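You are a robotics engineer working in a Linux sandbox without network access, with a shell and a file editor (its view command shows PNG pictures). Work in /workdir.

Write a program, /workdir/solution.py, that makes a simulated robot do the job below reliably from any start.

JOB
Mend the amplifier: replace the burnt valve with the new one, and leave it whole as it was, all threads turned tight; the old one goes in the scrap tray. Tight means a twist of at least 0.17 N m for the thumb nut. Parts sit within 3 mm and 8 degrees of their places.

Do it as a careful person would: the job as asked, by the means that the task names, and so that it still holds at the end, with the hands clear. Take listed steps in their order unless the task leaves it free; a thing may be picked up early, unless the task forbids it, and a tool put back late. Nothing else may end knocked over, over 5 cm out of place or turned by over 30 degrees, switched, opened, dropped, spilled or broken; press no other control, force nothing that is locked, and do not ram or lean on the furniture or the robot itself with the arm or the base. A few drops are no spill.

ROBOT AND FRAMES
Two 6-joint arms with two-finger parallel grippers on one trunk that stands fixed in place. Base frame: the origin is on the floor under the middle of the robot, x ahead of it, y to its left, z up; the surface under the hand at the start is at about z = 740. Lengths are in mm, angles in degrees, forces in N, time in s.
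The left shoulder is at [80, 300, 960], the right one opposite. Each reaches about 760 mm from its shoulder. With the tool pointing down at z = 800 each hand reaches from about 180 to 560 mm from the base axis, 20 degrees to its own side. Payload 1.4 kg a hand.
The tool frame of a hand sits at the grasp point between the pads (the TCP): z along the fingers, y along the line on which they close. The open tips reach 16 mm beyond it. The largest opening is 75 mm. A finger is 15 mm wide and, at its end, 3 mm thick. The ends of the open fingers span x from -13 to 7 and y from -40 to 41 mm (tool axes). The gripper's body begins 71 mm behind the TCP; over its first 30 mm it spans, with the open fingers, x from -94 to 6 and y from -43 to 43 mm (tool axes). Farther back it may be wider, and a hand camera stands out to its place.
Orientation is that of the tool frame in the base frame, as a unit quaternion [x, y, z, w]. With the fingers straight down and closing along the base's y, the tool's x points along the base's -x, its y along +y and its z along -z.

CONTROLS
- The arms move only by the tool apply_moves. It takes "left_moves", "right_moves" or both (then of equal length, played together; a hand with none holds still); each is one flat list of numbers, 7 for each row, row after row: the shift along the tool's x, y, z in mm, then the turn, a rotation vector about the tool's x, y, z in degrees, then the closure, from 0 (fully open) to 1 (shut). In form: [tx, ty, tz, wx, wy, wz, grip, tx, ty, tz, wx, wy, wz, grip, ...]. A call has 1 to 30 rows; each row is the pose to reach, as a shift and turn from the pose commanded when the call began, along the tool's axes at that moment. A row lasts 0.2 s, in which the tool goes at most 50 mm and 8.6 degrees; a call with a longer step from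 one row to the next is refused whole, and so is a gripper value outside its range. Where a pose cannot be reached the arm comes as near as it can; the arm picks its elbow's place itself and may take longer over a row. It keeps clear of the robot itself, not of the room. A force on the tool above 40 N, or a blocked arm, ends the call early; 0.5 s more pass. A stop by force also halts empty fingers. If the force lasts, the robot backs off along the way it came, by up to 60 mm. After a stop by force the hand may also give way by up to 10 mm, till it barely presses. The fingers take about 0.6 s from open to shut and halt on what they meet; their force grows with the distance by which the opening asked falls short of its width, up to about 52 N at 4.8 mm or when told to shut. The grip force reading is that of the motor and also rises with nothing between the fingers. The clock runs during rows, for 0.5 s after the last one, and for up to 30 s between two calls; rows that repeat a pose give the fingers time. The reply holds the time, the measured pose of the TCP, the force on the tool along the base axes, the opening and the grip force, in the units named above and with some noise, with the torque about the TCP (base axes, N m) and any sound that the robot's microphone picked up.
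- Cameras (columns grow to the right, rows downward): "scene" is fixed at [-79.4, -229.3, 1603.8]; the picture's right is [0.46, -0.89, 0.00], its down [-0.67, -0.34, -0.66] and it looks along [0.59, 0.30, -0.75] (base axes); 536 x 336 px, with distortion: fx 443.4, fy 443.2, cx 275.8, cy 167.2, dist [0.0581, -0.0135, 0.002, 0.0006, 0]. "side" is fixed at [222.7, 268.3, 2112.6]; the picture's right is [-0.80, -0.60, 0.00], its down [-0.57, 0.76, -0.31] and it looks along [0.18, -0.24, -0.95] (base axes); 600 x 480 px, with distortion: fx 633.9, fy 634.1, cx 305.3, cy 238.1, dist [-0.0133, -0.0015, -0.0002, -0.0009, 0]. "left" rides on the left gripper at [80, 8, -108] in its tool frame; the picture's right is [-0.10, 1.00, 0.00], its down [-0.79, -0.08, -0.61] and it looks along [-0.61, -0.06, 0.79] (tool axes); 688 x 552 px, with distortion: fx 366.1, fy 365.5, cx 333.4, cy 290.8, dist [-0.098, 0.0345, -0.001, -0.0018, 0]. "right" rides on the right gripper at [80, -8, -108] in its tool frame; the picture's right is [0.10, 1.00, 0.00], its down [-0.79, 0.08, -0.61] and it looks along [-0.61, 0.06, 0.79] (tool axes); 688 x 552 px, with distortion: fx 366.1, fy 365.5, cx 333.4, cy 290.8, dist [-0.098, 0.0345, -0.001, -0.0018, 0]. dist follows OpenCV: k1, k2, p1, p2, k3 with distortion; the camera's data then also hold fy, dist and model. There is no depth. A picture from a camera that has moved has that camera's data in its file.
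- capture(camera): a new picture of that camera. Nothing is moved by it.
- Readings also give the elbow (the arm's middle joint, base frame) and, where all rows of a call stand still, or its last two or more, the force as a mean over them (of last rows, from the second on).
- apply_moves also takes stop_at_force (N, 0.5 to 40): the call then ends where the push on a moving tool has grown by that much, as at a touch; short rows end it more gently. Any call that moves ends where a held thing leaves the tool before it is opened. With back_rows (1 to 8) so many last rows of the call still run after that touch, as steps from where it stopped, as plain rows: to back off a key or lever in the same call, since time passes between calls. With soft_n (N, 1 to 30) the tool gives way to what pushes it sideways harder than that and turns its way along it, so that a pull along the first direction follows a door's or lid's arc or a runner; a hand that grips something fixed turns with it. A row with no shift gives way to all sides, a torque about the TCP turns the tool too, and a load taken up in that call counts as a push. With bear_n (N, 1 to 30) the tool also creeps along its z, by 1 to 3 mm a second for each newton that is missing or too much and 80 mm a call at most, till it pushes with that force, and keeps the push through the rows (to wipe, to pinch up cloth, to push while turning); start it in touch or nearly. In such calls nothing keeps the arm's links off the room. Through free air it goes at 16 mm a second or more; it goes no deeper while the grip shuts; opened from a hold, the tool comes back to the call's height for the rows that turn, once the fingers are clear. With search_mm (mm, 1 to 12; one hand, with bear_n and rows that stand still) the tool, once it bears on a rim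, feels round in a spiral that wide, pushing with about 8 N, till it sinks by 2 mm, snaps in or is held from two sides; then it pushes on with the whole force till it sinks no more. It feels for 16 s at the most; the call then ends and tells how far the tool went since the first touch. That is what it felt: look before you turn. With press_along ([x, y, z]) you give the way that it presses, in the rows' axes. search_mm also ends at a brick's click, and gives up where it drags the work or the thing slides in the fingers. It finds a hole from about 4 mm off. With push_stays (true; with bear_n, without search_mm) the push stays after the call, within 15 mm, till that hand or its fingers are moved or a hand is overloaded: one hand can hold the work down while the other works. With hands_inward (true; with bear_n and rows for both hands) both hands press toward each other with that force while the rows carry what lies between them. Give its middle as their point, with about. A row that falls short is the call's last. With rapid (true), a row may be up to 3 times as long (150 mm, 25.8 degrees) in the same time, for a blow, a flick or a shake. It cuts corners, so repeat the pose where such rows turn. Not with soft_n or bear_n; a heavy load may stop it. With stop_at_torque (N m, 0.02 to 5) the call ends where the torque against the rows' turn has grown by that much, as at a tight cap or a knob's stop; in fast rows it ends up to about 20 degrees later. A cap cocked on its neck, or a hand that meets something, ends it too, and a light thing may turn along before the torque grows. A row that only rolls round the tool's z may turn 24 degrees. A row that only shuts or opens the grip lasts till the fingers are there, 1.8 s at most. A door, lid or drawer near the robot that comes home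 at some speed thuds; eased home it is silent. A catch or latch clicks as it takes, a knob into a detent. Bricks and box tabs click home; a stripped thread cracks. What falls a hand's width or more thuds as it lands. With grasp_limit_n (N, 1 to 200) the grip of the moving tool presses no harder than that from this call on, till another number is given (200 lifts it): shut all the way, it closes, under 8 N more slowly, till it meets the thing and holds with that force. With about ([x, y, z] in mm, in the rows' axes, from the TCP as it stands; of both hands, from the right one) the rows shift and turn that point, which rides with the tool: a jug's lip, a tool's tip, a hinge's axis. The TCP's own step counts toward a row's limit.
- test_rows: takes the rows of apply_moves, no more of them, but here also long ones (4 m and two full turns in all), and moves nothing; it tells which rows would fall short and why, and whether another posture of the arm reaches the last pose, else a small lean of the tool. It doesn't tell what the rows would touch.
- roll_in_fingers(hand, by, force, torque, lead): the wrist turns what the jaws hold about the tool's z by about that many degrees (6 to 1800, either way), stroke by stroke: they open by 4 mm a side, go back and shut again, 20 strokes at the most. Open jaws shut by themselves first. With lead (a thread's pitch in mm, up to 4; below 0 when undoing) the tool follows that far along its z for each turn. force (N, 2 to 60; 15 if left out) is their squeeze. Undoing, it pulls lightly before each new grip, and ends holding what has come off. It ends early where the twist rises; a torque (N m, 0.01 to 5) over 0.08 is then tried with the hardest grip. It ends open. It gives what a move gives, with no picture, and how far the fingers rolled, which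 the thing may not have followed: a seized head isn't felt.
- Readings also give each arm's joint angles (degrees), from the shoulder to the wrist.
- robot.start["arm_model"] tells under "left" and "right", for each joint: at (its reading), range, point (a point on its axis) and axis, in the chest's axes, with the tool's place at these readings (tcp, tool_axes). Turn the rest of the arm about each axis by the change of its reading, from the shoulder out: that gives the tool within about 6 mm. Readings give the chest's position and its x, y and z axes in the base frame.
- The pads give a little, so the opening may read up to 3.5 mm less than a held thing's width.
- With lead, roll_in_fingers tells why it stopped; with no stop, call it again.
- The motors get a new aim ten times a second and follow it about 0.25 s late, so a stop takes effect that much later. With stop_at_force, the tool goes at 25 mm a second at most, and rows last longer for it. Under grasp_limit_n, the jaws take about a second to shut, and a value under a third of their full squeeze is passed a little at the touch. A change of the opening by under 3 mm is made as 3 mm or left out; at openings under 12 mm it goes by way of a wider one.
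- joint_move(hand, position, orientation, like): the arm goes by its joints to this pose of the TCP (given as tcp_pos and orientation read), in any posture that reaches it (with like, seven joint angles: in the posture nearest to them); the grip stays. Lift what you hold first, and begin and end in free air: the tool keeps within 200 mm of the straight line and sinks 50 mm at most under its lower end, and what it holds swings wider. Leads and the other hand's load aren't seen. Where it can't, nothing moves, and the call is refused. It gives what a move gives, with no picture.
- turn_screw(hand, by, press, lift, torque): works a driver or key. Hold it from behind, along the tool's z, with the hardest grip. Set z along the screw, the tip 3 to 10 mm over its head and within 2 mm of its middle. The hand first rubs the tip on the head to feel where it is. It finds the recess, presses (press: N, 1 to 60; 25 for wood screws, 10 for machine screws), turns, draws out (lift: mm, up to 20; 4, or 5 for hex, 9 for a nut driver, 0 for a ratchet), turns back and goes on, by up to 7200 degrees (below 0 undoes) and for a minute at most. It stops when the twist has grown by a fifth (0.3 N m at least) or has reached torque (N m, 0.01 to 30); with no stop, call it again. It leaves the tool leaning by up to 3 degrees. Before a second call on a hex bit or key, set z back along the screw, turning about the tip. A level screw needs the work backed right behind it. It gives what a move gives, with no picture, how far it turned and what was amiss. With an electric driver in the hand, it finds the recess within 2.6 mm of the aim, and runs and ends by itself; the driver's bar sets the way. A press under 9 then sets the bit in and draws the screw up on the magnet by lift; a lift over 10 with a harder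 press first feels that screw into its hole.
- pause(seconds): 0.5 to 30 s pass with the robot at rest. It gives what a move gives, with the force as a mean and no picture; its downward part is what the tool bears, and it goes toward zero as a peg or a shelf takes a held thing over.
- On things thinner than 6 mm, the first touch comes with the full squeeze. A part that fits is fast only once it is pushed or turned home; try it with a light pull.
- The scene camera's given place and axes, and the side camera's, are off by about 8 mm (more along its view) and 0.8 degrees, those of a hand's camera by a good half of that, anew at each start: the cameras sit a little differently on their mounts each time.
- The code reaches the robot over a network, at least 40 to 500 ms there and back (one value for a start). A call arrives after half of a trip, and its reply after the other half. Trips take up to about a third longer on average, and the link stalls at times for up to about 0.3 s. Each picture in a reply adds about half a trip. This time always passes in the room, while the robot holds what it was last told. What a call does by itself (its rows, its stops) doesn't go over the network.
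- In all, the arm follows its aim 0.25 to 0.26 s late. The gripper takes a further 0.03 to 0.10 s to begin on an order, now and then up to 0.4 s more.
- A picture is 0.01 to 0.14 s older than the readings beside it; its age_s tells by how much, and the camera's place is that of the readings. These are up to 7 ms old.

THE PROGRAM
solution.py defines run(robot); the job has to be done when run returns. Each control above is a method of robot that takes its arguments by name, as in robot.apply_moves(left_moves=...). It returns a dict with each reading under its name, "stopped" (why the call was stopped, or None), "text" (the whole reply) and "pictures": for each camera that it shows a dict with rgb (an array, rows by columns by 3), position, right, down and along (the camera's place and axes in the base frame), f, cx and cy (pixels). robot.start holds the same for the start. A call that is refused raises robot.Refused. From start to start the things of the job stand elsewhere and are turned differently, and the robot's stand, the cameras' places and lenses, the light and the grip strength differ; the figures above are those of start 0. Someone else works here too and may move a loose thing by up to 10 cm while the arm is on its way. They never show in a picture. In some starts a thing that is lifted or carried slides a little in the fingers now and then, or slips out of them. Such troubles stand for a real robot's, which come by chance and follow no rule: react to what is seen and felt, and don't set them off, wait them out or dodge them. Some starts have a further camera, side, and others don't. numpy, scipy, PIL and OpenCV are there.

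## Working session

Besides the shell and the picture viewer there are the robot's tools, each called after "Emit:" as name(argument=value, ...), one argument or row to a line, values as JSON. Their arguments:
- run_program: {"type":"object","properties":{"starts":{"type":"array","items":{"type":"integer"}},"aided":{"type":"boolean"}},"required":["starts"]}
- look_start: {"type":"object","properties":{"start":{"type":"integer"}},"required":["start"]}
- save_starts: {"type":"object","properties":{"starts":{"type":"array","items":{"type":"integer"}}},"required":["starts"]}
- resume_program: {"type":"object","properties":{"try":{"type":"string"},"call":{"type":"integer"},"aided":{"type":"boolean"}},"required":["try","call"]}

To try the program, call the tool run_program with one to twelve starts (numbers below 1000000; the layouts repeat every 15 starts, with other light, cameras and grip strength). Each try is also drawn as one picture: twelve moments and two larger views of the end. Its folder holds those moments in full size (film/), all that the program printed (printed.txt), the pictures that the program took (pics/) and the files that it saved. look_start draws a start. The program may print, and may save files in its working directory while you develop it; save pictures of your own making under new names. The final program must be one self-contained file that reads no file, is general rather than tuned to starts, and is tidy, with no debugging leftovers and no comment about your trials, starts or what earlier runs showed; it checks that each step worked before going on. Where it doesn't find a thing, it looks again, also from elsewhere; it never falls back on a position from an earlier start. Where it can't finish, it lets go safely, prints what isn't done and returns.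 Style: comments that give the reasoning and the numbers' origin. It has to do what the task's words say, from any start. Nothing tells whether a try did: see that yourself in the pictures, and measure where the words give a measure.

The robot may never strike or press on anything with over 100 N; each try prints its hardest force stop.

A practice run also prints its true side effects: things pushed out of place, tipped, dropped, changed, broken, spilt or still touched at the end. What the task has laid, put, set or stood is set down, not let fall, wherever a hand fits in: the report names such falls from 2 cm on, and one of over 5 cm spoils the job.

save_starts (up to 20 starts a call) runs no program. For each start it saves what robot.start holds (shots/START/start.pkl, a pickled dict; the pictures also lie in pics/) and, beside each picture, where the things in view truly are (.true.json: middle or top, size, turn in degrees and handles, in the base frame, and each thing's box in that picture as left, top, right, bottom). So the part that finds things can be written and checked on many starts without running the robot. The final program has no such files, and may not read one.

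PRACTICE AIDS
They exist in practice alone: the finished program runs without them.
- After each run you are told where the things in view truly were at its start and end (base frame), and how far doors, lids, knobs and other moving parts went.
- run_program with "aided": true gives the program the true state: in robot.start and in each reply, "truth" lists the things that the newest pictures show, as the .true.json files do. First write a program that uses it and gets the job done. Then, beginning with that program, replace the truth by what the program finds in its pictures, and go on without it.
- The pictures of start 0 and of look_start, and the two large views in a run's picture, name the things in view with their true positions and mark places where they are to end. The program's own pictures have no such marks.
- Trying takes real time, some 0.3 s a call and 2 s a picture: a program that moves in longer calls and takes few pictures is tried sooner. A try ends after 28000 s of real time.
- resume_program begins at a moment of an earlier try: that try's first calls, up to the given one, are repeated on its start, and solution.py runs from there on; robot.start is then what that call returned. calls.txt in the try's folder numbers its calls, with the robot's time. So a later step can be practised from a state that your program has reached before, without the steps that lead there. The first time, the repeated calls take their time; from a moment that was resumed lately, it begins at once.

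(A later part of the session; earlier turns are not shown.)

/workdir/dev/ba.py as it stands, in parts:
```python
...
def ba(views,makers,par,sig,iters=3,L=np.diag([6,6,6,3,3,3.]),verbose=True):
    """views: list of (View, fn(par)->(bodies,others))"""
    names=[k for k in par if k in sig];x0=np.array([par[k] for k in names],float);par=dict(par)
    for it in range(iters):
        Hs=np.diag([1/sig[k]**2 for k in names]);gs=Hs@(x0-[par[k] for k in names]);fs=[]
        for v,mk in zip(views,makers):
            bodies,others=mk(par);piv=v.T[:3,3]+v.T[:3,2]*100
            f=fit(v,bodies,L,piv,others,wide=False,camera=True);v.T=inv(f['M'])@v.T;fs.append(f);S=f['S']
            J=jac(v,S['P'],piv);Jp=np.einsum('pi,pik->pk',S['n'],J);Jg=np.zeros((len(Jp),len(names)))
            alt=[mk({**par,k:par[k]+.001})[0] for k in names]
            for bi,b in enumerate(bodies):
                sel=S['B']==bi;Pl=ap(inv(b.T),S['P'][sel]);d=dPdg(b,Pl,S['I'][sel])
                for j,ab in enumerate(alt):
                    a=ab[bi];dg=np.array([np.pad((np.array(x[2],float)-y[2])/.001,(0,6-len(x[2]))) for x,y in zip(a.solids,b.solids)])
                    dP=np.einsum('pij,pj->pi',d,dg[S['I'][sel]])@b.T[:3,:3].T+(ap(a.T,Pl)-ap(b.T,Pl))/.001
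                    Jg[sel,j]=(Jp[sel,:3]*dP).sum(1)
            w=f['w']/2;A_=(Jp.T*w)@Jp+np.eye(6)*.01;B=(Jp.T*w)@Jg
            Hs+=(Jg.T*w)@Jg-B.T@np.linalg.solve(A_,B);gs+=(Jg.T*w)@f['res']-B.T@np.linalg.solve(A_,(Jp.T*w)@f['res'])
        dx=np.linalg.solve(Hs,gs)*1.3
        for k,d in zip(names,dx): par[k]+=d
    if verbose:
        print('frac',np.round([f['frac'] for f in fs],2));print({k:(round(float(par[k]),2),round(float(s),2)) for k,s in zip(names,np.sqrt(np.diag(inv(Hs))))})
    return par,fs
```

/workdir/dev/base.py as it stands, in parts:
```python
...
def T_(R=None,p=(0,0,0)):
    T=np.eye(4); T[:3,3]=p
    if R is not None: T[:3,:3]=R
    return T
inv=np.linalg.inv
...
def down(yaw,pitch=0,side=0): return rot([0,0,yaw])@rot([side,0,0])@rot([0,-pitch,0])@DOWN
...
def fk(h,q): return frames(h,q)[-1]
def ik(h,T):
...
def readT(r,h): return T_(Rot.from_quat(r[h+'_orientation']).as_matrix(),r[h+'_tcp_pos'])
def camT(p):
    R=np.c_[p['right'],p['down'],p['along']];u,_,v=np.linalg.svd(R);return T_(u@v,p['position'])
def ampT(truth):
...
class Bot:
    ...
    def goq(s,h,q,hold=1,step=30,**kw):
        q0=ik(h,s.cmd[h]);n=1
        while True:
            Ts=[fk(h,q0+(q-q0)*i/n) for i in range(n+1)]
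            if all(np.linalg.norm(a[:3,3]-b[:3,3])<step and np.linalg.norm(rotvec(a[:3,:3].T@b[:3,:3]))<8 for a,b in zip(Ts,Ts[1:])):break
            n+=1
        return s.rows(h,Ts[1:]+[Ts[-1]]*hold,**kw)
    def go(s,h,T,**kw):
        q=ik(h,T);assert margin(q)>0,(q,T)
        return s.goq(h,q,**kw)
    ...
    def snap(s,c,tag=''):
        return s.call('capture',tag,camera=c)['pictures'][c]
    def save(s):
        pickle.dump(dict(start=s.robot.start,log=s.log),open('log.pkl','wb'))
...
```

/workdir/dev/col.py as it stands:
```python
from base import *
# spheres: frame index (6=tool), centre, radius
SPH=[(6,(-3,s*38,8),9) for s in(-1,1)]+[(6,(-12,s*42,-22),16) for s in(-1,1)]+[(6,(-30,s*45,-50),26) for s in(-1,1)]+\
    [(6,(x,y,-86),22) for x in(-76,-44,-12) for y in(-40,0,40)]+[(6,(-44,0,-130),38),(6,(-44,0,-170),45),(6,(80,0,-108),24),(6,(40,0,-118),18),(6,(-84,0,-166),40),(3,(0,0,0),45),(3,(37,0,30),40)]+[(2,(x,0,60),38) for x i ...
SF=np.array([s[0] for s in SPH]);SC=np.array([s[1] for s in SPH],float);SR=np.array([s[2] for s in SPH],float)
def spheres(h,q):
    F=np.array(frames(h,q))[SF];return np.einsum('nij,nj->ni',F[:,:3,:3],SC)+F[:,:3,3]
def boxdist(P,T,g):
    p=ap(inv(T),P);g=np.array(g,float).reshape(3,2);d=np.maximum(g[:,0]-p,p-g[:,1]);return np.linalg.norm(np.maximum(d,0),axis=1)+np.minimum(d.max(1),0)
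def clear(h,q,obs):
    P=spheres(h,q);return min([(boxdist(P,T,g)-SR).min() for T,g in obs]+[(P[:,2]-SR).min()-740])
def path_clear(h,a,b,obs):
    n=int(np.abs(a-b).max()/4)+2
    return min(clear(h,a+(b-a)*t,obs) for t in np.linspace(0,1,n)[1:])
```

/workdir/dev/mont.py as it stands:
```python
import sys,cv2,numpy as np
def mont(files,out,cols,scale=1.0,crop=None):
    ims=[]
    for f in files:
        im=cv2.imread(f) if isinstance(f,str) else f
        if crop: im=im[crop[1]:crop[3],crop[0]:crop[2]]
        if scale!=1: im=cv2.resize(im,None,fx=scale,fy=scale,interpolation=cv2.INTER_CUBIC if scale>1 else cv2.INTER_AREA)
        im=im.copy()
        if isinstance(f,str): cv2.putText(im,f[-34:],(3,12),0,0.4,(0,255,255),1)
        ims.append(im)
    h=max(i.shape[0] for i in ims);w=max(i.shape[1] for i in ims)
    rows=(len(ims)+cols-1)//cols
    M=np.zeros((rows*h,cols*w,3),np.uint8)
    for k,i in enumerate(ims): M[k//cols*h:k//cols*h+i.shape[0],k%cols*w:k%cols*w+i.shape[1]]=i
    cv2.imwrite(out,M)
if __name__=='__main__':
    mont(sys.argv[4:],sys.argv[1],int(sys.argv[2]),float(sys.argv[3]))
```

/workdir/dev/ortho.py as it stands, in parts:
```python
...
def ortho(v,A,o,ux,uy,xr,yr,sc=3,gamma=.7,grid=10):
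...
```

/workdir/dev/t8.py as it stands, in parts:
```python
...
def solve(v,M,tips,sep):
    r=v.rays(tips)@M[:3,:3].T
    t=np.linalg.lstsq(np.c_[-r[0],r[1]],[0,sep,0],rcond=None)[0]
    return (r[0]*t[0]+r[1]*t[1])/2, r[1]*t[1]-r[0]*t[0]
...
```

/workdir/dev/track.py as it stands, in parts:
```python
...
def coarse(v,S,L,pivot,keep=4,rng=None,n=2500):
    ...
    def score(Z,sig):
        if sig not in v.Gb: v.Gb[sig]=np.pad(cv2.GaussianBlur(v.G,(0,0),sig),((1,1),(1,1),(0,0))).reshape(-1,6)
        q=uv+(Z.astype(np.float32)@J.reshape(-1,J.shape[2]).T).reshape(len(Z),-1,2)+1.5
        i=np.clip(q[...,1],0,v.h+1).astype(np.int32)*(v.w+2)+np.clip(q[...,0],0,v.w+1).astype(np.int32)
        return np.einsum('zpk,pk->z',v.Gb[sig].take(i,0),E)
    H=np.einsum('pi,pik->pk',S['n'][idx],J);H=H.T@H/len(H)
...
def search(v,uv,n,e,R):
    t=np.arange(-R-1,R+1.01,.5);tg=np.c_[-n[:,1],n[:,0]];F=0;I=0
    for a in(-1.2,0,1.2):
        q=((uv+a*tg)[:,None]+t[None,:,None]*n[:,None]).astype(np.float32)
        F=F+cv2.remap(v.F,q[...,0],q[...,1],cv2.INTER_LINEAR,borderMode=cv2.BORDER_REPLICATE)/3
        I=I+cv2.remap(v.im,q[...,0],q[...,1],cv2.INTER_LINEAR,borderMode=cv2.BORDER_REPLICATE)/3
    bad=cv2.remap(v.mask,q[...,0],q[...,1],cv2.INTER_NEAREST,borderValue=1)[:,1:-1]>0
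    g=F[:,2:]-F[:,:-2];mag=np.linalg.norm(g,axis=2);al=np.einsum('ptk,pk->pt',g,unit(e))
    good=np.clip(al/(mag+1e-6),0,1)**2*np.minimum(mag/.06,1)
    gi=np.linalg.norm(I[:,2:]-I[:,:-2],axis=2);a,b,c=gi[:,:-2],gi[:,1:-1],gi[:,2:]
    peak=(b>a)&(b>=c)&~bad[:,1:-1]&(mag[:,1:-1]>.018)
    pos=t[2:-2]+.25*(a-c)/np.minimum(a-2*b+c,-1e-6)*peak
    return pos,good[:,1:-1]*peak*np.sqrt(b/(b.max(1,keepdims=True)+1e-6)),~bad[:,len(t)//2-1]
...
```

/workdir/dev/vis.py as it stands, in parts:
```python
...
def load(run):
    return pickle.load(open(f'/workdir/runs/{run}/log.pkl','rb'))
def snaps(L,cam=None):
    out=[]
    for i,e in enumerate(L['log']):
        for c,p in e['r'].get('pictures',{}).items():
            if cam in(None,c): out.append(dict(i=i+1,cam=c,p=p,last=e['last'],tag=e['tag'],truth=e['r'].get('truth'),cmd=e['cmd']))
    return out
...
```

```bash
mkdir -p /workdir/src; cd /workdir/src; cat > 10_geometry.py <<'E'
"""Replace the amplifier's burnt valve.  Lengths in mm, angles in degrees, forces in N."""
import cv2
import numpy as np
from numpy.linalg import inv, norm
from scipy.spatial.transform import Rotation

TABLE = 740.0
UP = np.array([0.0, 0.0, 1.0])


class Trouble(Exception):
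    """A step did not work out."""


# ---------------------------------------------------------------- frames

def rot(x=0.0, y=0.0, z=0.0):
    """Rotation matrix of a rotation vector."""
    return cv2.Rodrigues(np.radians([float(x), float(y), float(z)]))[0]


def rotvec(R):
    return Rotation.from_matrix(R[..., :3, :3]).as_rotvec(degrees=True)


def frame(p=(0, 0, 0), R=None):
    T = np.eye(4)
    T[:3, 3] = p
    if R is not None:
        T[:3, :3] = R
    return T


def placed(x, y, yaw, z=0.0):
    return frame((x, y, z), rot(z=yaw))


def apply(T, points):
    return np.asarray(points, float) @ T[:3, :3].T + T[:3, 3]


def unit(v):
    return v / np.maximum(norm(v, axis=-1, keepdims=True), 1e-9)


def wrap(angle):
    return (angle + 180) % 360 - 180


def bearing(v):
    return float(np.degrees(np.arctan2(v[1], v[0])))


def heading(angle):
    return np.array([np.cos(np.radians(angle)), np.sin(np.radians(angle)), 0.0])


def between(a, b):
    """Angle between two directions."""
    return float(np.degrees(np.arccos(np.clip(unit(a) @ unit(b), -1, 1))))


def motion(x, pivot):
    """Rigid motion: a turn by x[3:] about the pivot, then a shift by x[:3]."""
    R = rot(*x[3:])
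    return frame(pivot - R @ pivot + x[:3], R)


def motion_of(M, pivot):
    return np.r_[apply(M, pivot) - pivot, rotvec(M)]


def raised(T, dz):
    return frame(dz * UP) @ T


def blend(T0, T1, count):
    """Poses on the straight way from T0 to T1, without T0."""
    turn = rotvec(T1 @ inv(T0))
    return [frame(T0[:3, 3] + s * (T1[:3, 3] - T0[:3, 3]), rot(*(s * turn)) @ T0[:3, :3])
            for s in np.arange(1, count + 1) / count]


def attitude(yaw, pitch, lean=0.0):
    """Tool axes.  With all three zero the fingers point down and the camera is behind them (-x);
    pitch swings the fingers forward about their closing line, lean swings them sideways."""
    return rot(z=yaw) @ rot(x=lean) @ rot(y=-pitch) @ np.diag([-1.0, 1.0, -1.0])


# ---------------------------------------------------------------- kinematics
# The chain of robot.start["arm_model"] with the upper arm upright and the forearm level, both arms
# counted the same way round: base yaw, shoulder, elbow, wrist pitch, wrist yaw, roll.

SIDE = {"left": 1, "right": -1}
LINKS = np.array([[0, 0, 0], [20, 0, 0], [0, 0, 264], [245, 0, 60], [74, 0, 0], [0, 0, 0]], float)
AXES = (2, 1, 1, 1, 2, 0)
FLANGE = frame((166.3, 0, -44), rot(y=90))
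LOW = np.array([-148, -88, -88, -88, -88, -118.0])
HIGH = np.array([148, 118, 85, 88, 88, 118.0])


def shoulder(hand):
    return np.array([60.0, 300.0 * SIDE[hand], 960.0])


def chain(hand, q):
    """Frames of the six joints and the tool, for one or many sets of joint angles."""
    q = np.radians(q)
    T = np.broadcast_to(frame(shoulder(hand)), q.shape[:-1] + (4, 4))
    frames = []
    for j, axis in enumerate(AXES):
        step = np.array(np.broadcast_to(frame(LINKS[j]), T.shape))
        a, b = (axis + 1) % 3, (axis + 2) % 3
        step[..., a, a] = step[..., b, b] = np.cos(q[..., j])
        step[..., b, a] = np.sin(q[..., j])
        step[..., a, b] = -step[..., b, a]
        T = T @ step
        frames.append(T)
    return np.stack(frames + [T @ FLANGE], -3)


def forward(hand, q):
    return chain(hand, q)[..., 6, :, :]


def inverse(hand, T):
    """Elbow-up joint angles of one or many tool poses; NaN beyond the arm's length."""
    F = np.asarray(T) @ inv(FLANGE)
    wrist = F[..., :3, 3] - shoulder(hand)
    yaw = np.arctan2(wrist[..., 1], wrist[..., 0])
    out = np.stack([np.cos(yaw), np.sin(yaw), 0 * yaw], -1)
    across = np.stack([-np.sin(yaw), np.cos(yaw), 0 * yaw], -1)
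    along = F[..., :3, 0]
    swing = np.arcsin(np.clip((along * across).sum(-1), -1, 1))
    dip = (np.arctan2(-along[..., 2], (along * out).sum(-1)) + np.pi / 2) % (2 * np.pi) - np.pi / 2
    r = (wrist * out).sum(-1) - LINKS[1, 0] - LINKS[4, 0] * np.cos(dip)
    h = wrist[..., 2] + LINKS[4, 0] * np.sin(dip)
    a, b, d = norm(LINKS[2]), norm(LINKS[3]), np.hypot(r, h)
    with np.errstate(invalid="ignore"):
        upper = np.pi / 2 - np.arctan2(h, r) - np.arccos((a * a + d * d - b * b) / (2 * a * d))
        elbow = np.arcsin((a * a + b * b - d * d) / (2 * a * b)) + np.arctan2(LINKS[3, 2], LINKS[3, 0])
    normal = out * np.sin(dip)[..., None] + UP * np.cos(dip)[..., None]
    roll = np.arctan2((F[..., :3, 1] * normal).sum(-1), (F[..., :3, 2] * normal).sum(-1))
    return np.degrees(np.stack([yaw, upper, elbow, dip - upper - elbow, swing, roll], -1))


def slack(q):
    """Degrees left to the nearest joint limit.  The elbow is straight at -76 degrees; from -62 on
    small corrections of the tool would need large ones of the joints, so that counts as a limit."""
    left = np.minimum(np.minimum(q - LOW, HIGH - q).min(-1), q[..., 2] + 62)
    return np.nan_to_num(left, nan=-99.0)


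def jacobian(hand, q):
    """Rows: the tool's shift (m) and turn (rad) for one radian of each joint."""
    F = chain(hand, q)
    axes = F[np.arange(6), :3, AXES]
    return np.c_[np.cross(axes, (F[6, :3, 3] - F[:6, :3, 3]) / 1000), axes]

E
cat > 20_vision.py <<'E'

# ---------------------------------------------------------------- edge fitting
# Things are modelled as boxes and cylinders.  Their visible edges are projected into a picture and
# moved till they lie on colour steps of the expected kind.

# Typical RGB of each material's top and side faces; only the ratios between them are used.
COLOURS = {
    "table": ((160, 108, 62), (160, 108, 62)), "red": ((100, 48, 48), (85, 42, 32)),
    "dark": ((60, 56, 54), (44, 36, 32)), "cream": ((165, 145, 110), (165, 145, 110)),
    "brass": ((160, 122, 45), (105, 68, 20)), "steel": ((170, 160, 150), (110, 95, 85)),
    "slot": ((28, 20, 18), (28, 20, 18)), "white": ((190, 180, 165), (150, 135, 120)),
    "ply": ((190, 150, 90), (125, 90, 45)), "hole": ((100, 70, 35), (100, 70, 35)),
    "yellow": ((135, 105, 18), (110, 80, 12)), "glass": ((110, 92, 76), (110, 92, 76)),
    "black": ((45, 41, 39), (45, 41, 39)),
}


def features(rgb):
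    """Log brightness, red over green, green over blue: their steps don't depend on light or cast."""
    r, g, b = np.moveaxis(np.log(np.asarray(rgb, np.float32) + 12), -1, 0)
    return np.stack([0.3 * (r + g), 1.6 * (r - g), 1.2 * (g - b)], -1)


FACE_FEATURES = features(np.reshape(list(COLOURS.values()), (-1, 3)))
FACE_INDEX = {name: 2 * i for i, name in enumerate(COLOURS)}


class View:
    """A picture with its camera; pose is the camera's frame (right, down, along)."""

    def __init__(self, picture):
        self.rgb = picture["rgb"]
        self.height, self.width = self.rgb.shape[:2]
        self.K = np.array([[picture["f"], 0, picture["cx"]],
                           [0, picture.get("fy", picture["f"]), picture["cy"]], [0, 0, 1]])
        self.dist = np.array(picture.get("dist", np.zeros(5)), float)
        u, _, v = np.linalg.svd(np.c_[picture["right"], picture["down"], picture["along"]])
        self.pose = frame(picture["position"], u @ v)
        self.hidden = np.zeros((self.height, self.width), np.uint8)
        self.smooth = cv2.GaussianBlur(self.rgb.astype(np.float32), (0, 0), 0.7)
        self.features = features(self.smooth)
        self.slopes = {}

    @property
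    def eye(self):
        return self.pose[:3, 3]

    def project(self, points):
        c = apply(inv(self.pose), points)
        x, y = np.moveaxis(c[..., :2] / np.maximum(c[..., 2:], 1e-3), -1, 0)
        k1, k2, p1, p2, k3 = self.dist
        r = np.minimum(x * x + y * y, 2.2)    # the lens polynomial only holds inside the picture
        g = 1 + r * (k1 + r * (k2 + r * k3))
        u = x * g + 2 * p1 * x * y + p2 * (r + 2 * x * x)
        v = y * g + p1 * (r + 2 * y * y) + 2 * p2 * x * y
        return np.stack([self.K[0, 0] * u + self.K[0, 2], self.K[1, 1] * v + self.K[1, 2]], -1)

    def rays(self, pixels):
        n = cv2.undistortPointsIter(np.reshape(pixels, (-1, 1, 2)).astype(float), self.K, self.dist,
                                    None, None, (cv2.TERM_CRITERIA_COUNT, 20, 0)).reshape(-1, 2)
        return unit(np.c_[n, np.ones(len(n))] @ self.pose[:3, :3].T)

    def at_height(self, pixels, z):
        d = self.rays(pixels)
        return self.eye + d * ((z - self.eye[2]) / np.minimum(d[:, 2:], -1e-3))

    def sample(self, image, pixels, outside=0):
        p = np.atleast_3d(pixels).astype(np.float32) if pixels.ndim == 3 else pixels[None].astype(np.float32)
        how = cv2.INTER_NEAREST if image.dtype == np.uint8 else cv2.INTER_LINEAR
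        got = cv2.remap(image, p[..., 0], p[..., 1], how, borderValue=outside)
        return got if pixels.ndim == 3 else got[0]

    def shows(self, pixels):
        """Which pixels are inside the picture and not covered by the hand."""
        return self.sample(self.hidden, pixels, 1) == 0

    def slope_table(self, blur):
        """Direction of the colour gradient at each pixel, blurred and flattened, with an empty border."""
        if not self.slopes:
            soft = cv2.GaussianBlur(self.features, (0, 0), 1.0)
            g = np.concatenate([cv2.Sobel(soft, cv2.CV_32F, 1, 0), cv2.Sobel(soft, cv2.CV_32F, 0, 1)], 2) / 8
            g /= np.sqrt((g * g).sum(2, keepdims=True) + 0.035 ** 2)    # wood grain stays below 0.035
            g[self.hidden > 0] = 0
            self.slopes[0] = g
        if blur not in self.slopes:
            soft = cv2.GaussianBlur(self.slopes[0], (0, 0), blur)
            self.slopes[blur] = np.pad(soft, ((1, 1), (1, 1), (0, 0))).reshape(-1, 6)
        return self.slopes[blur]

    def edge_score(self, pixels, expected, blur):
        """How well each set of pixels lies on gradients like the expected ones."""
        u, v = np.moveaxis(np.clip(pixels + 1.5, 0, (self.width + 1, self.height + 1)).astype(np.int32), -1, 0)
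        return np.einsum("zpk,pk->z", self.slope_table(blur).take(v * (self.width + 2) + u, 0), expected)


class Body:
    """A rigid thing.  Solids are (material, box) with box = (x0, x1, y0, y1, z0, z1) or (material,
    cylinder) with cylinder = (x, y, radius, z0, z1).  Material None only hides what lies behind."""

    def __init__(self, solids, pose=None, step=3.0):
        self.solids, self.step = solids, step
        self.pose = np.eye(4) if pose is None else pose
        parts = [part for k, (material, size) in enumerate(solids) if material for part in self.rims(k, size)]
        self.fixed_edges = parts

    def rims(self, k, size):
        if len(size) == 5:
            x, y, r, z0, z1 = size
            a = np.linspace(0, 2 * np.pi, max(10, int(9 * r / self.step)), endpoint=False)
            for z in (z0, z1) if z1 - z0 > 1 else (z1,):
                yield k, np.c_[x + r * np.cos(a), y + r * np.sin(a), z + 0 * a], np.c_[-np.sin(a), np.cos(a), 0 * a]
            return
        spans = np.reshape(size, (3, 2))
        faces = [s if s[1] - s[0] > 1 else s[1:] for s in spans]
        for a, (lo, hi) in enumerate(spans):
            if hi - lo > 5:
                t = np.linspace(lo + 2.5, hi - 2.5, max(1, int((hi - lo - 2) / self.step)))
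                for u in faces[(a + 1) % 3]:
                    for v in faces[(a + 2) % 3]:
                        yield k, np.roll(np.c_[t, u + 0 * t, v + 0 * t], a, 1), np.tile(np.eye(3)[a], (len(t), 1))

    def edges(self, eye):
        """Points and directions of all edges, with the cylinders' outlines as seen from the eye."""
        ex, ey, _ = apply(inv(self.pose), eye)
        parts = list(self.fixed_edges)
        for k, (material, size) in enumerate(self.solids):
            if material and len(size) == 5 and size[4] - size[3] > 4:
                x, y, r, z0, z1 = size
                z = np.arange(z0 + 1.5, z1 - 1, 0.7 * self.step)
                half = np.degrees(np.arccos(r / max(np.hypot(ex - x, ey - y), r)))
                for angle in bearing((ex - x, ey - y)) + np.array([-half, half]):
                    parts.append((k, (x, y, 0) + r * heading(angle) + z[:, None] * UP, np.tile(UP, (len(z), 1))))
        solid = np.concatenate([np.full(len(p), k) for k, p, _ in parts])
        return (apply(self.pose, np.vstack([p for _, p, _ in parts])),
                np.vstack([d for _, _, d in parts]) @ self.pose[:3, :3].T, solid)

    def intercept(self, eye, rays, depth, face):
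        """Shorten depth, and note the face, where a ray meets this body first."""
        o, d = apply(inv(self.pose), eye), rays @ self.pose[:3, :3]
        d = np.where(np.abs(d) < 1e-9, 1e-9, d)
        for material, size in self.solids:
            if len(size) == 6:
                t = np.sort((np.reshape(size, (3, 2)) - o[:, None]) / d[:, :, None], 2)
                enter, leave, cap = t[:, :, 0].max(1), t[:, :, 1].min(1), t[:, 2, 0]
            else:
                c = o[:2] - size[:2]
                a, b = (d[:, :2] ** 2).sum(1), d[:, :2] @ c
                root = np.sqrt(np.maximum(b * b - a * (c @ c - size[2] ** 2), 0))
                cap, end = np.sort((np.array(size[3:]) - o[2]) / d[:, 2:], 1).T
                enter, leave = np.maximum((-b - root) / a, cap), np.minimum((-b + root) / a, end)
            hit = (enter < leave) & (enter > 0) & (enter < depth)
            depth[hit] = enter[hit]
            face[hit] = FACE_INDEX[material] + (cap < enter)[hit] if material else -1


def cast(bodies, eye, rays):
    """Distance to, and face index of, what each ray meets first; the table if nothing else."""
    depth = np.where(rays[:, 2] < -0.02, (TABLE - eye[2]) / np.minimum(rays[:, 2], -0.02), 5000.0)
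    face = np.zeros(len(rays), int)
    for body in bodies:
        body.intercept(eye, rays, depth, face)
    return depth, face


class Outline:
    """The visible edge points of some bodies, with the normal and the colour step of each."""

    def __init__(self, view, bodies, others=(), border=0):
        found = [body.edges(view.eye) for body in bodies]
        points, tangents, solid = (np.concatenate(part) for part in zip(*found))
        body = np.concatenate([np.full(len(part[0]), i) for i, part in enumerate(found)])
        rays, distance = unit(points - view.eye), norm(points - view.eye, axis=1)
        across = np.cross(rays, tangents)
        aside = unit(across) * 1.5 / view.K[0, 0]
        (t1, f1), (t2, f2) = (cast([*bodies, *others], view.eye, unit(rays + s * aside)) for s in (1, -1))
        step = FACE_FEATURES[f1] - FACE_FEATURES[f2]
        pixels = view.project(points)
        keep = ((np.abs(np.minimum(t1, t2) - distance) < 1.5 + 4.5 * distance / view.K[0, 0])
                & (f1 >= 0) & (f2 >= 0) & (norm(step, axis=1) > 0.05) & (norm(across, axis=1) > 0.25)
                & (rays @ view.pose[:3, 2] > 0.4) & (pixels > 3 - border).all(1)
                & (pixels < np.array([view.width, view.height]) - 4 + border).all(1))
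        self.points, self.steps, pixels = points[keep], unit(step[keep]), pixels[keep]
        self.body, self.solid = body[keep], solid[keep]
        along = unit(view.project(self.points + 0.2 * tangents[keep]) - pixels)
        self.normals = along[:, ::-1] * (-1, 1)
        side = view.project(self.points + 0.2 * unit(across[keep])) - pixels
        self.normals *= np.sign((side * self.normals).sum(1))[:, None]

    def gradients(self):
        return (self.normals[:, :, None] * self.steps[:, None, :]).reshape(-1, 6).astype(np.float32)


def pixel_jacobian(view, points, pivot):
    here = view.project(points)
    return np.stack([view.project(apply(motion(d, pivot), points)) - here for d in 0.02 * np.eye(6)], -1) / 0.02


def rough_guesses(view, outline, spread, pivot):
    """The few best of some thousand random motions, narrowed down on ever sharper gradients."""
    rng = np.random.default_rng(0)
    some = rng.permutation(len(outline.points))[:260]
    pixels, expected = view.project(outline.points[some]), outline.gradients()[some]
    J = pixel_jacobian(view, outline.points[some], pivot) @ spread
    across = np.einsum("pi,pik->pk", outline.normals[some], J)
    metric = across.T @ across / len(across)    # z @ metric @ z: mean square shift of the edges in pixels
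    size = spread.shape[1]
    guesses = rng.normal(size=(2400, size)) * rng.choice([0.5, 1, 1, 1], (2400, 1))
    for blur, reach, keep in ((4, 4, 40), (4, 2.5, 30), (2, 1.5, 20), (2, 1, 12), (1, 0.6, 4)):
        moved = pixels + (guesses @ J.reshape(-1, size).T).reshape(len(guesses), -1, 2)
        ranked = guesses[np.argsort(-view.edge_score(moved, expected, blur))[:600]]
        best = []
        while len(ranked) and len(best) < keep:
            best.append(ranked[0])
            d = ranked - ranked[0]
            ranked = ranked[((d @ metric) * d).sum(1) > max(1.3 * reach, 2.5) ** 2]
        jitter = np.linalg.cholesky(inv(metric / reach ** 2 + 4 * np.eye(size)))
        guesses = np.vstack([best, np.repeat(best, 35, 0) + rng.normal(size=(35 * len(best), size)) @ jitter.T])
    return best


def edge_candidates(view, pixels, outline, reach):
    """Along each normal: where the picture's edges lie (pixels) and how like the expected step they are."""
    t = np.arange(-reach - 1, reach + 1.01, 0.5)
    line = pixels[:, None] + t[None, :, None] * outline.normals[:, None]
    along = 1.2 * (outline.normals[:, ::-1] * (-1, 1))[:, None]
    colour, plain = (sum(view.sample(image, line + s * along) for s in (-1, 0, 1)) / 3
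                     for image in (view.features, view.smooth))
    seen = view.shows(line).all(1) & view.shows(line[:, [0, -1]] + 2 * along).all(1)
    step = (colour[:, 2:] - colour[:, :-2])[:, 1:-1]
    size = norm(step, axis=2) + 1e-6
    likeness = np.clip(np.einsum("ptk,pk->pt", step, outline.steps) / size, 0, 1) ** 2 * np.minimum(size / 0.06, 1)
    # The place comes from the plain values, as the logarithm would pull it to the dark side.
    slope = norm(plain[:, 2:] - plain[:, :-2], axis=2)
    a, b, c = slope[:, :-2], slope[:, 1:-1], slope[:, 2:]
    peak = (b > a) & (b >= c) & (size > 0.018) & seen[:, None]
    place = t[2:-2] + 0.25 * peak * (a - c) / np.minimum(a - 2 * b + c, -1e-6)
    return place, peak * likeness * np.sqrt(b / (b.max(1, keepdims=True) + 1e-6)), seen


class Fit:
    """Robust least squares for the motion spread @ z (z of unit variance) of an outline."""

    # Edges are found to half a pixel, but some eight neighbouring points share each error.
    VARIANCE = 0.5 ** 2 * 8

    def __init__(self, view, outline, spread, pivot, z, reaches):
        rows = np.arange(len(outline.points))
        for reach in reaches:
            points = apply(motion(spread @ z, pivot), outline.points)
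            place, likeness, self.seen = edge_candidates(view, view.project(points), outline, reach)
            full = np.einsum("pi,pik->pk", outline.normals, pixel_jacobian(view, points, pivot))
            J, dz = full @ spread, np.zeros(len(z))
            for width in np.maximum(reach * np.array([0.5, 0.35, 0.25, 0.2, 0.2]), 0.6):
                weights = likeness / (1 + ((place - (J @ dz)[:, None]) / width) ** 2) ** 2
                pick = weights.argmax(1)
                self.weights, target = weights[rows, pick], place[rows, pick]
                A = J.T * self.weights / self.VARIANCE
                dz = np.linalg.solve(A @ J + np.eye(len(z)), A @ target - z)
            z = z + dz
        self.z, self.outline, self.residuals = z, outline, target - J @ dz
        self.information = (full.T * self.weights) @ full / self.VARIANCE
        self.motion = motion(spread @ z, pivot)
        self.support = float(self.weights.sum())
        self.quality = self.support / max(int(self.seen.sum()), 12)


def fit(view, bodies, spread, pivot, others=(), wide=True):
    """The motion that lays the bodies on the picture, or None if they are out of view.
    spread: six deviations (shift, turn about the pivot) or a root of their covariance."""
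    spread = np.diag(spread) if np.ndim(spread) == 1 else spread
    spread, pivot = spread[:, spread.any(0)].astype(float), np.array(pivot, float)
    outline = Outline(view, bodies, others, 30 if wide else 0)
    if len(outline.points) < 8:
        return None
    guesses = rough_guesses(view, outline, spread, pivot) if wide else [np.zeros(spread.shape[1])]
    best = max((Fit(view, outline, spread, pivot, z, (5, 2.5)) for z in guesses),
               key=lambda f: f.support - 0.5 * f.z @ f.z)
    # What is visible, and where cylinders have their outline, has changed with the motion.
    before = [body.pose for body in bodies]
    for body in bodies:
        body.pose = best.motion @ body.pose
    outline = Outline(view, bodies, others)
    for body, pose in zip(bodies, before):
        body.pose = pose
    if len(outline.points) < 8:
        return None
    outline.points = apply(inv(best.motion), outline.points)
    return Fit(view, outline, spread, pivot, best.z, (3, 2))

E
cd /workdir; cat > solution.py <<'E'
import sys; sys.path.insert(0,'/workdir/dev')
from col import *
def run(robot):
    b=Bot(robot)
    try: main(b,robot)
    finally: b.save()
def main(b,robot):
    h='right'
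    T=b.T(h).copy();T[2,3]=985;b.line(h,T)
    b.go(h,T_(down(0,15),(330,-130,985)))
    T=b.T('left').copy();T[2,3]=985;b.line('left',T)
    b.go('left',T_(down(-90,60),(330,30,1030)),hold=2)
    b.snap('left');b.rows(h,[b.cmd[h]]*2,grip=.7)
    b.go(h,T_(down(20,15),(330,-130,985)),hold=2);b.snap('left');b.snap('right')
    b.go(h,T_(down(-80,10),(330,-160,985)),hold=2);b.rows(h,[b.cmd[h]]*2,grip=0);b.snap('left')
    # step response of single joints
    q0=ik(h,T_(down(25,25),(400,-250,990)));b.goq(h,q0+2,hold=0);b.goq(h,q0,hold=2)
    def rd():
        T=fk(h,b.q(h));T[:3,3]=b.r[h+'_tcp_pos'];return ik(h,T)
    for d in [0,.3,.6,.8,1,1.2,1.4,1.6,1.8,2,2,2,1,.6,.4,.2,0,-.2,-.4,-.6]:
        b.goq(h,q0+d,hold=1);print(d,rd()-q0,b.r[h+'_contact_force'],b.r[h+'_wrist_torque'])
E
```

```text
(no output)
```

Emit:
run_program(
  starts=[0],
)

```text
start 0: the program ran to its end; ended at 43 s after 34 calls; force stops 0; side effects: none; picture: runs/005_start0/film.png
truly, at the start (base frame, mm): valve cage middle [425.0, -170.0, 860.0], turned -135.0 degrees; preamp valve middle [467.0, -128.0, 821.0], turned -135.0 degrees; new valve middle [414.0, -79.0, 755.0], turned 144.0 degrees; rectifier valve middle [383.0, -213.0, 826.0], turned -135.0 degrees; thumb nut middle [496.0, -99.0, 897.0], turned -135.0 degrees; thumb nut middle [354.0, -242.0, 897.0], turned -135.0 degrees; burnt valve middle [425.0, -170.0, 831.0], turned -135.0 degrees; amp scrap top [660.0, -9.0, 744.0], turned 168.0 degrees; amplifier chassis middle [448.0, -193.0, 822.0], turned -135.0 degrees; amplifier tone knob middle [352.0, -180.0, 775.0], turned to -135.0 degrees (shut -135.0, open 135.0); red bar magnet middle [319.0, -401.0, 752.0], turned -135.0 degrees; blue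 bar magnet middle [349.0, -431.0, 752.0], turned -135.0 degrees; brass base plate middle [270.0, -352.0, 760.0], turned -135.0 degrees; amplifier volume knob middle [386.0, -146.0, 775.0], turned to -135.0 degrees (shut -135.0, open 135.0); bass pickup cover middle [395.0, -482.0, 750.0], turned -135.0 degrees; cream bobbin middle [163.0, -441.0, 746.0], turned -135.0 degrees
truly, at the end (base frame, mm): valve cage middle [425.0, -170.0, 860.0], turned -135.0 degrees; preamp valve middle [467.0, -128.0, 821.0], turned -135.0 degrees; new valve middle [414.0, -79.0, 755.0], turned 144.0 degrees; rectifier valve middle [383.0, -213.0, 826.0], turned -135.0 degrees; thumb nut middle [496.0, -99.0, 897.0], turned -135.0 degrees; thumb nut middle [354.0, -242.0, 897.0], turned -135.0 degrees; burnt valve middle [425.0, -170.0, 831.0], turned -135.0 degrees; amp scrap top [660.0, -9.0, 744.0], turned 168.0 degrees; amplifier chassis middle [448.0, -193.0, 822.0], turned -135.0 degrees; amplifier tone knob middle [352.0, -180.0, 775.0], turned to -135.0 degrees (shut -135.0, open 135.0); amplifier volume knob middle [386.0, -146.0, 775.0], turned to -135.0 degrees (shut -135.0, open 135.0); brass base plate middle [270.0, -352.0, 760.0], turned -135.0 degrees; red bar magnet middle [319.0, -401.0, 752.0], turned -135.0 degrees; blue bar magnet middle [349.0, -431.0, 752.0], turned -135.0 degrees; bass pickup cover middle [395.0, -482.0, 750.0], turned -135.0 degrees; leaflet middle [709.0, -285.0, 873.0], turned -124.0 degrees
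truly, parts that move: amplifier tone knob turns from -135 (shut) to 135 (open) degrees: -135 at the start, -135 to -135 on the way, -135 at the end; amplifier volume knob turns from -135 (shut) to 135 (open) degrees: -135 at the start, -135 to -135 on the way, -135 at the end
0 [0.6  1.37 0.48 0.94 0.52 0.69] [1.8, 1.5, -0.2] [0.01, 0.08, -0.02]
0.3 [0.64 1.36 0.52 0.91 0.5  0.83] [1.0, 0.9, -1.5] [0.03, 0.09, -0.03]
0.6 [0.71 1.25 0.67 0.76 0.61 0.8 ] [1.9, 0.1, 0.8] [-0.03, 0.01, -0.05]
0.8 [0.8  1.23 0.77 0.7  0.62 0.79] [1.5, 0.0, -0.3] [-0.02, -0.02, 0.0]
1 [0.87 1.31 0.69 0.8  0.72 0.87] [1.5, 0.3, 1.3] [-0.03, -0.02, 0.03]
1.2 [0.93 1.28 0.77 0.74 0.7  0.92] [1.3, 0.1, 1.3] [-0.06, -0.04, 0.01]
1.4 [1.04 1.21 0.84 0.73 0.7  0.93] [2.7, -1.0, 1.4] [0.0, -0.05, 0.03]
1.6 [1.16 1.23 0.92 0.66 0.73 1.15] [1.8, -1.4, 2.0] [-0.03, -0.05, 0.03]
1.8 [1.22 1.26 0.98 0.85 1.11 1.12] [1.4, -1.2, 2.0] [-0.06, -0.07, 0.02]
2 [1.45 1.27 1.01 1.4  1.3  1.24] [0.9, -1.3, 1.3] [-0.04, -0.07, 0.01]
2 [1.47 1.26 1.06 1.37 1.32 1.16] [0.5, -1.4, 0.9] [-0.06, -0.08, 0.05]
2 [1.49 1.24 1.11 1.34 1.32 1.18] [-0.5, -1.2, 1.5] [-0.06, -0.09, 0.04]
1 [1.14 1.19 1.06 1.34 1.1  1.13] [-1.0, 0.4, 0.6] [0.01, -0.02, 0.01]
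0.6 [0.95 1.2  0.98 1.41 1.1  1.04] [-0.7, 1.4, -1.1] [0.01, 0.03, 0.0]
0.4 [0.87 1.29 0.84 1.45 1.09 1.06] [-0.4, -0.4, -1.6] [0.09, 0.04, -0.04]
0.2 [0.75 1.27 0.79 1.33 0.8  0.94] [-0.6, 0.9, -2.1] [0.05, 0.14, -0.01]
0 [0.64 1.13 0.71 0.94 0.5  0.73] [1.7, 1.3, -0.7] [0.04, 0.08, -0.01]
-0.2 [0.33 1.07 0.73 0.7  0.5  0.52] [1.2, 0.5, -2.0] [0.03, 0.06, 0.01]
-0.4 [ 0.25  0.97  0.66  0.75 -0.01  0.54] [-0.2, 1.1, -2.9] [0.03, 0.12, -0.01]
-0.6 [ 0.02  0.88  0.39  0.63 -0.09  0.12] [0.4, 1.6, -2.9] [0.02, 0.1, -0.02]
```

```bash
cd /workdir
python3 -c "
import cv2,sys,glob,numpy as np
sys.path.insert(0,'dev')
from mont import mont
g=lambda n:cv2.LUT(cv2.imread(n),(255*(np.arange(256)/255)**.55).astype('uint8'))[:430,60:630]
f=sorted(glob.glob('runs/005_start0/pics/0*_left.png'))[1:]
mont([g(n) for n in f],'v/a.png',3)"
```

```text
(no output)
```

View /workdir/v/a.png

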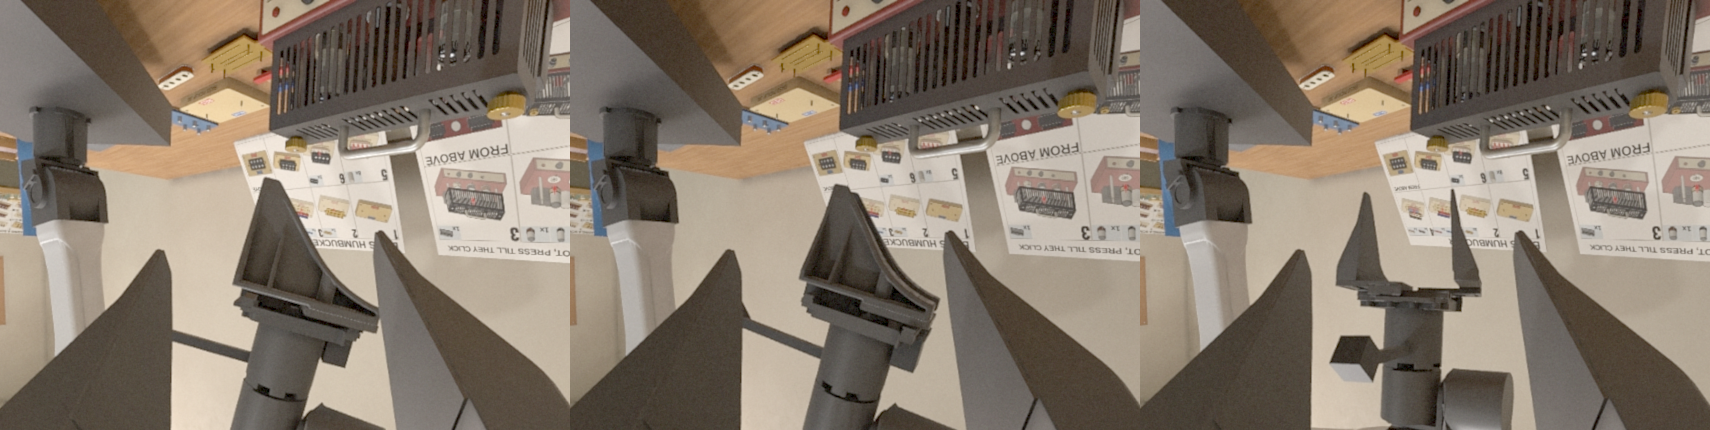

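```bash
cd /workdir/dev; cat > t9.py <<'E'
from ortho import *
L=load('005_start0');S=snaps(L,'left')
v=View(S[0]['p']);T=readT(S[0]['last'],'right');a=ortho(v,T,(0,40,0),(1,0,0),(0,0,1),(-130,110),(-150,40),3.5,.55)
v=View(S[2]['p']);T=readT(S[2]['last'],'right');b=ortho(v,T,(0,0,0),(0,1,0),(0,0,1),(-100,100),(-150,40),3.5,.55)
cv2.imwrite('../v/a.png',np.hstack([a,b]))
E
python3 t9.py
```

```text
(no output)
```

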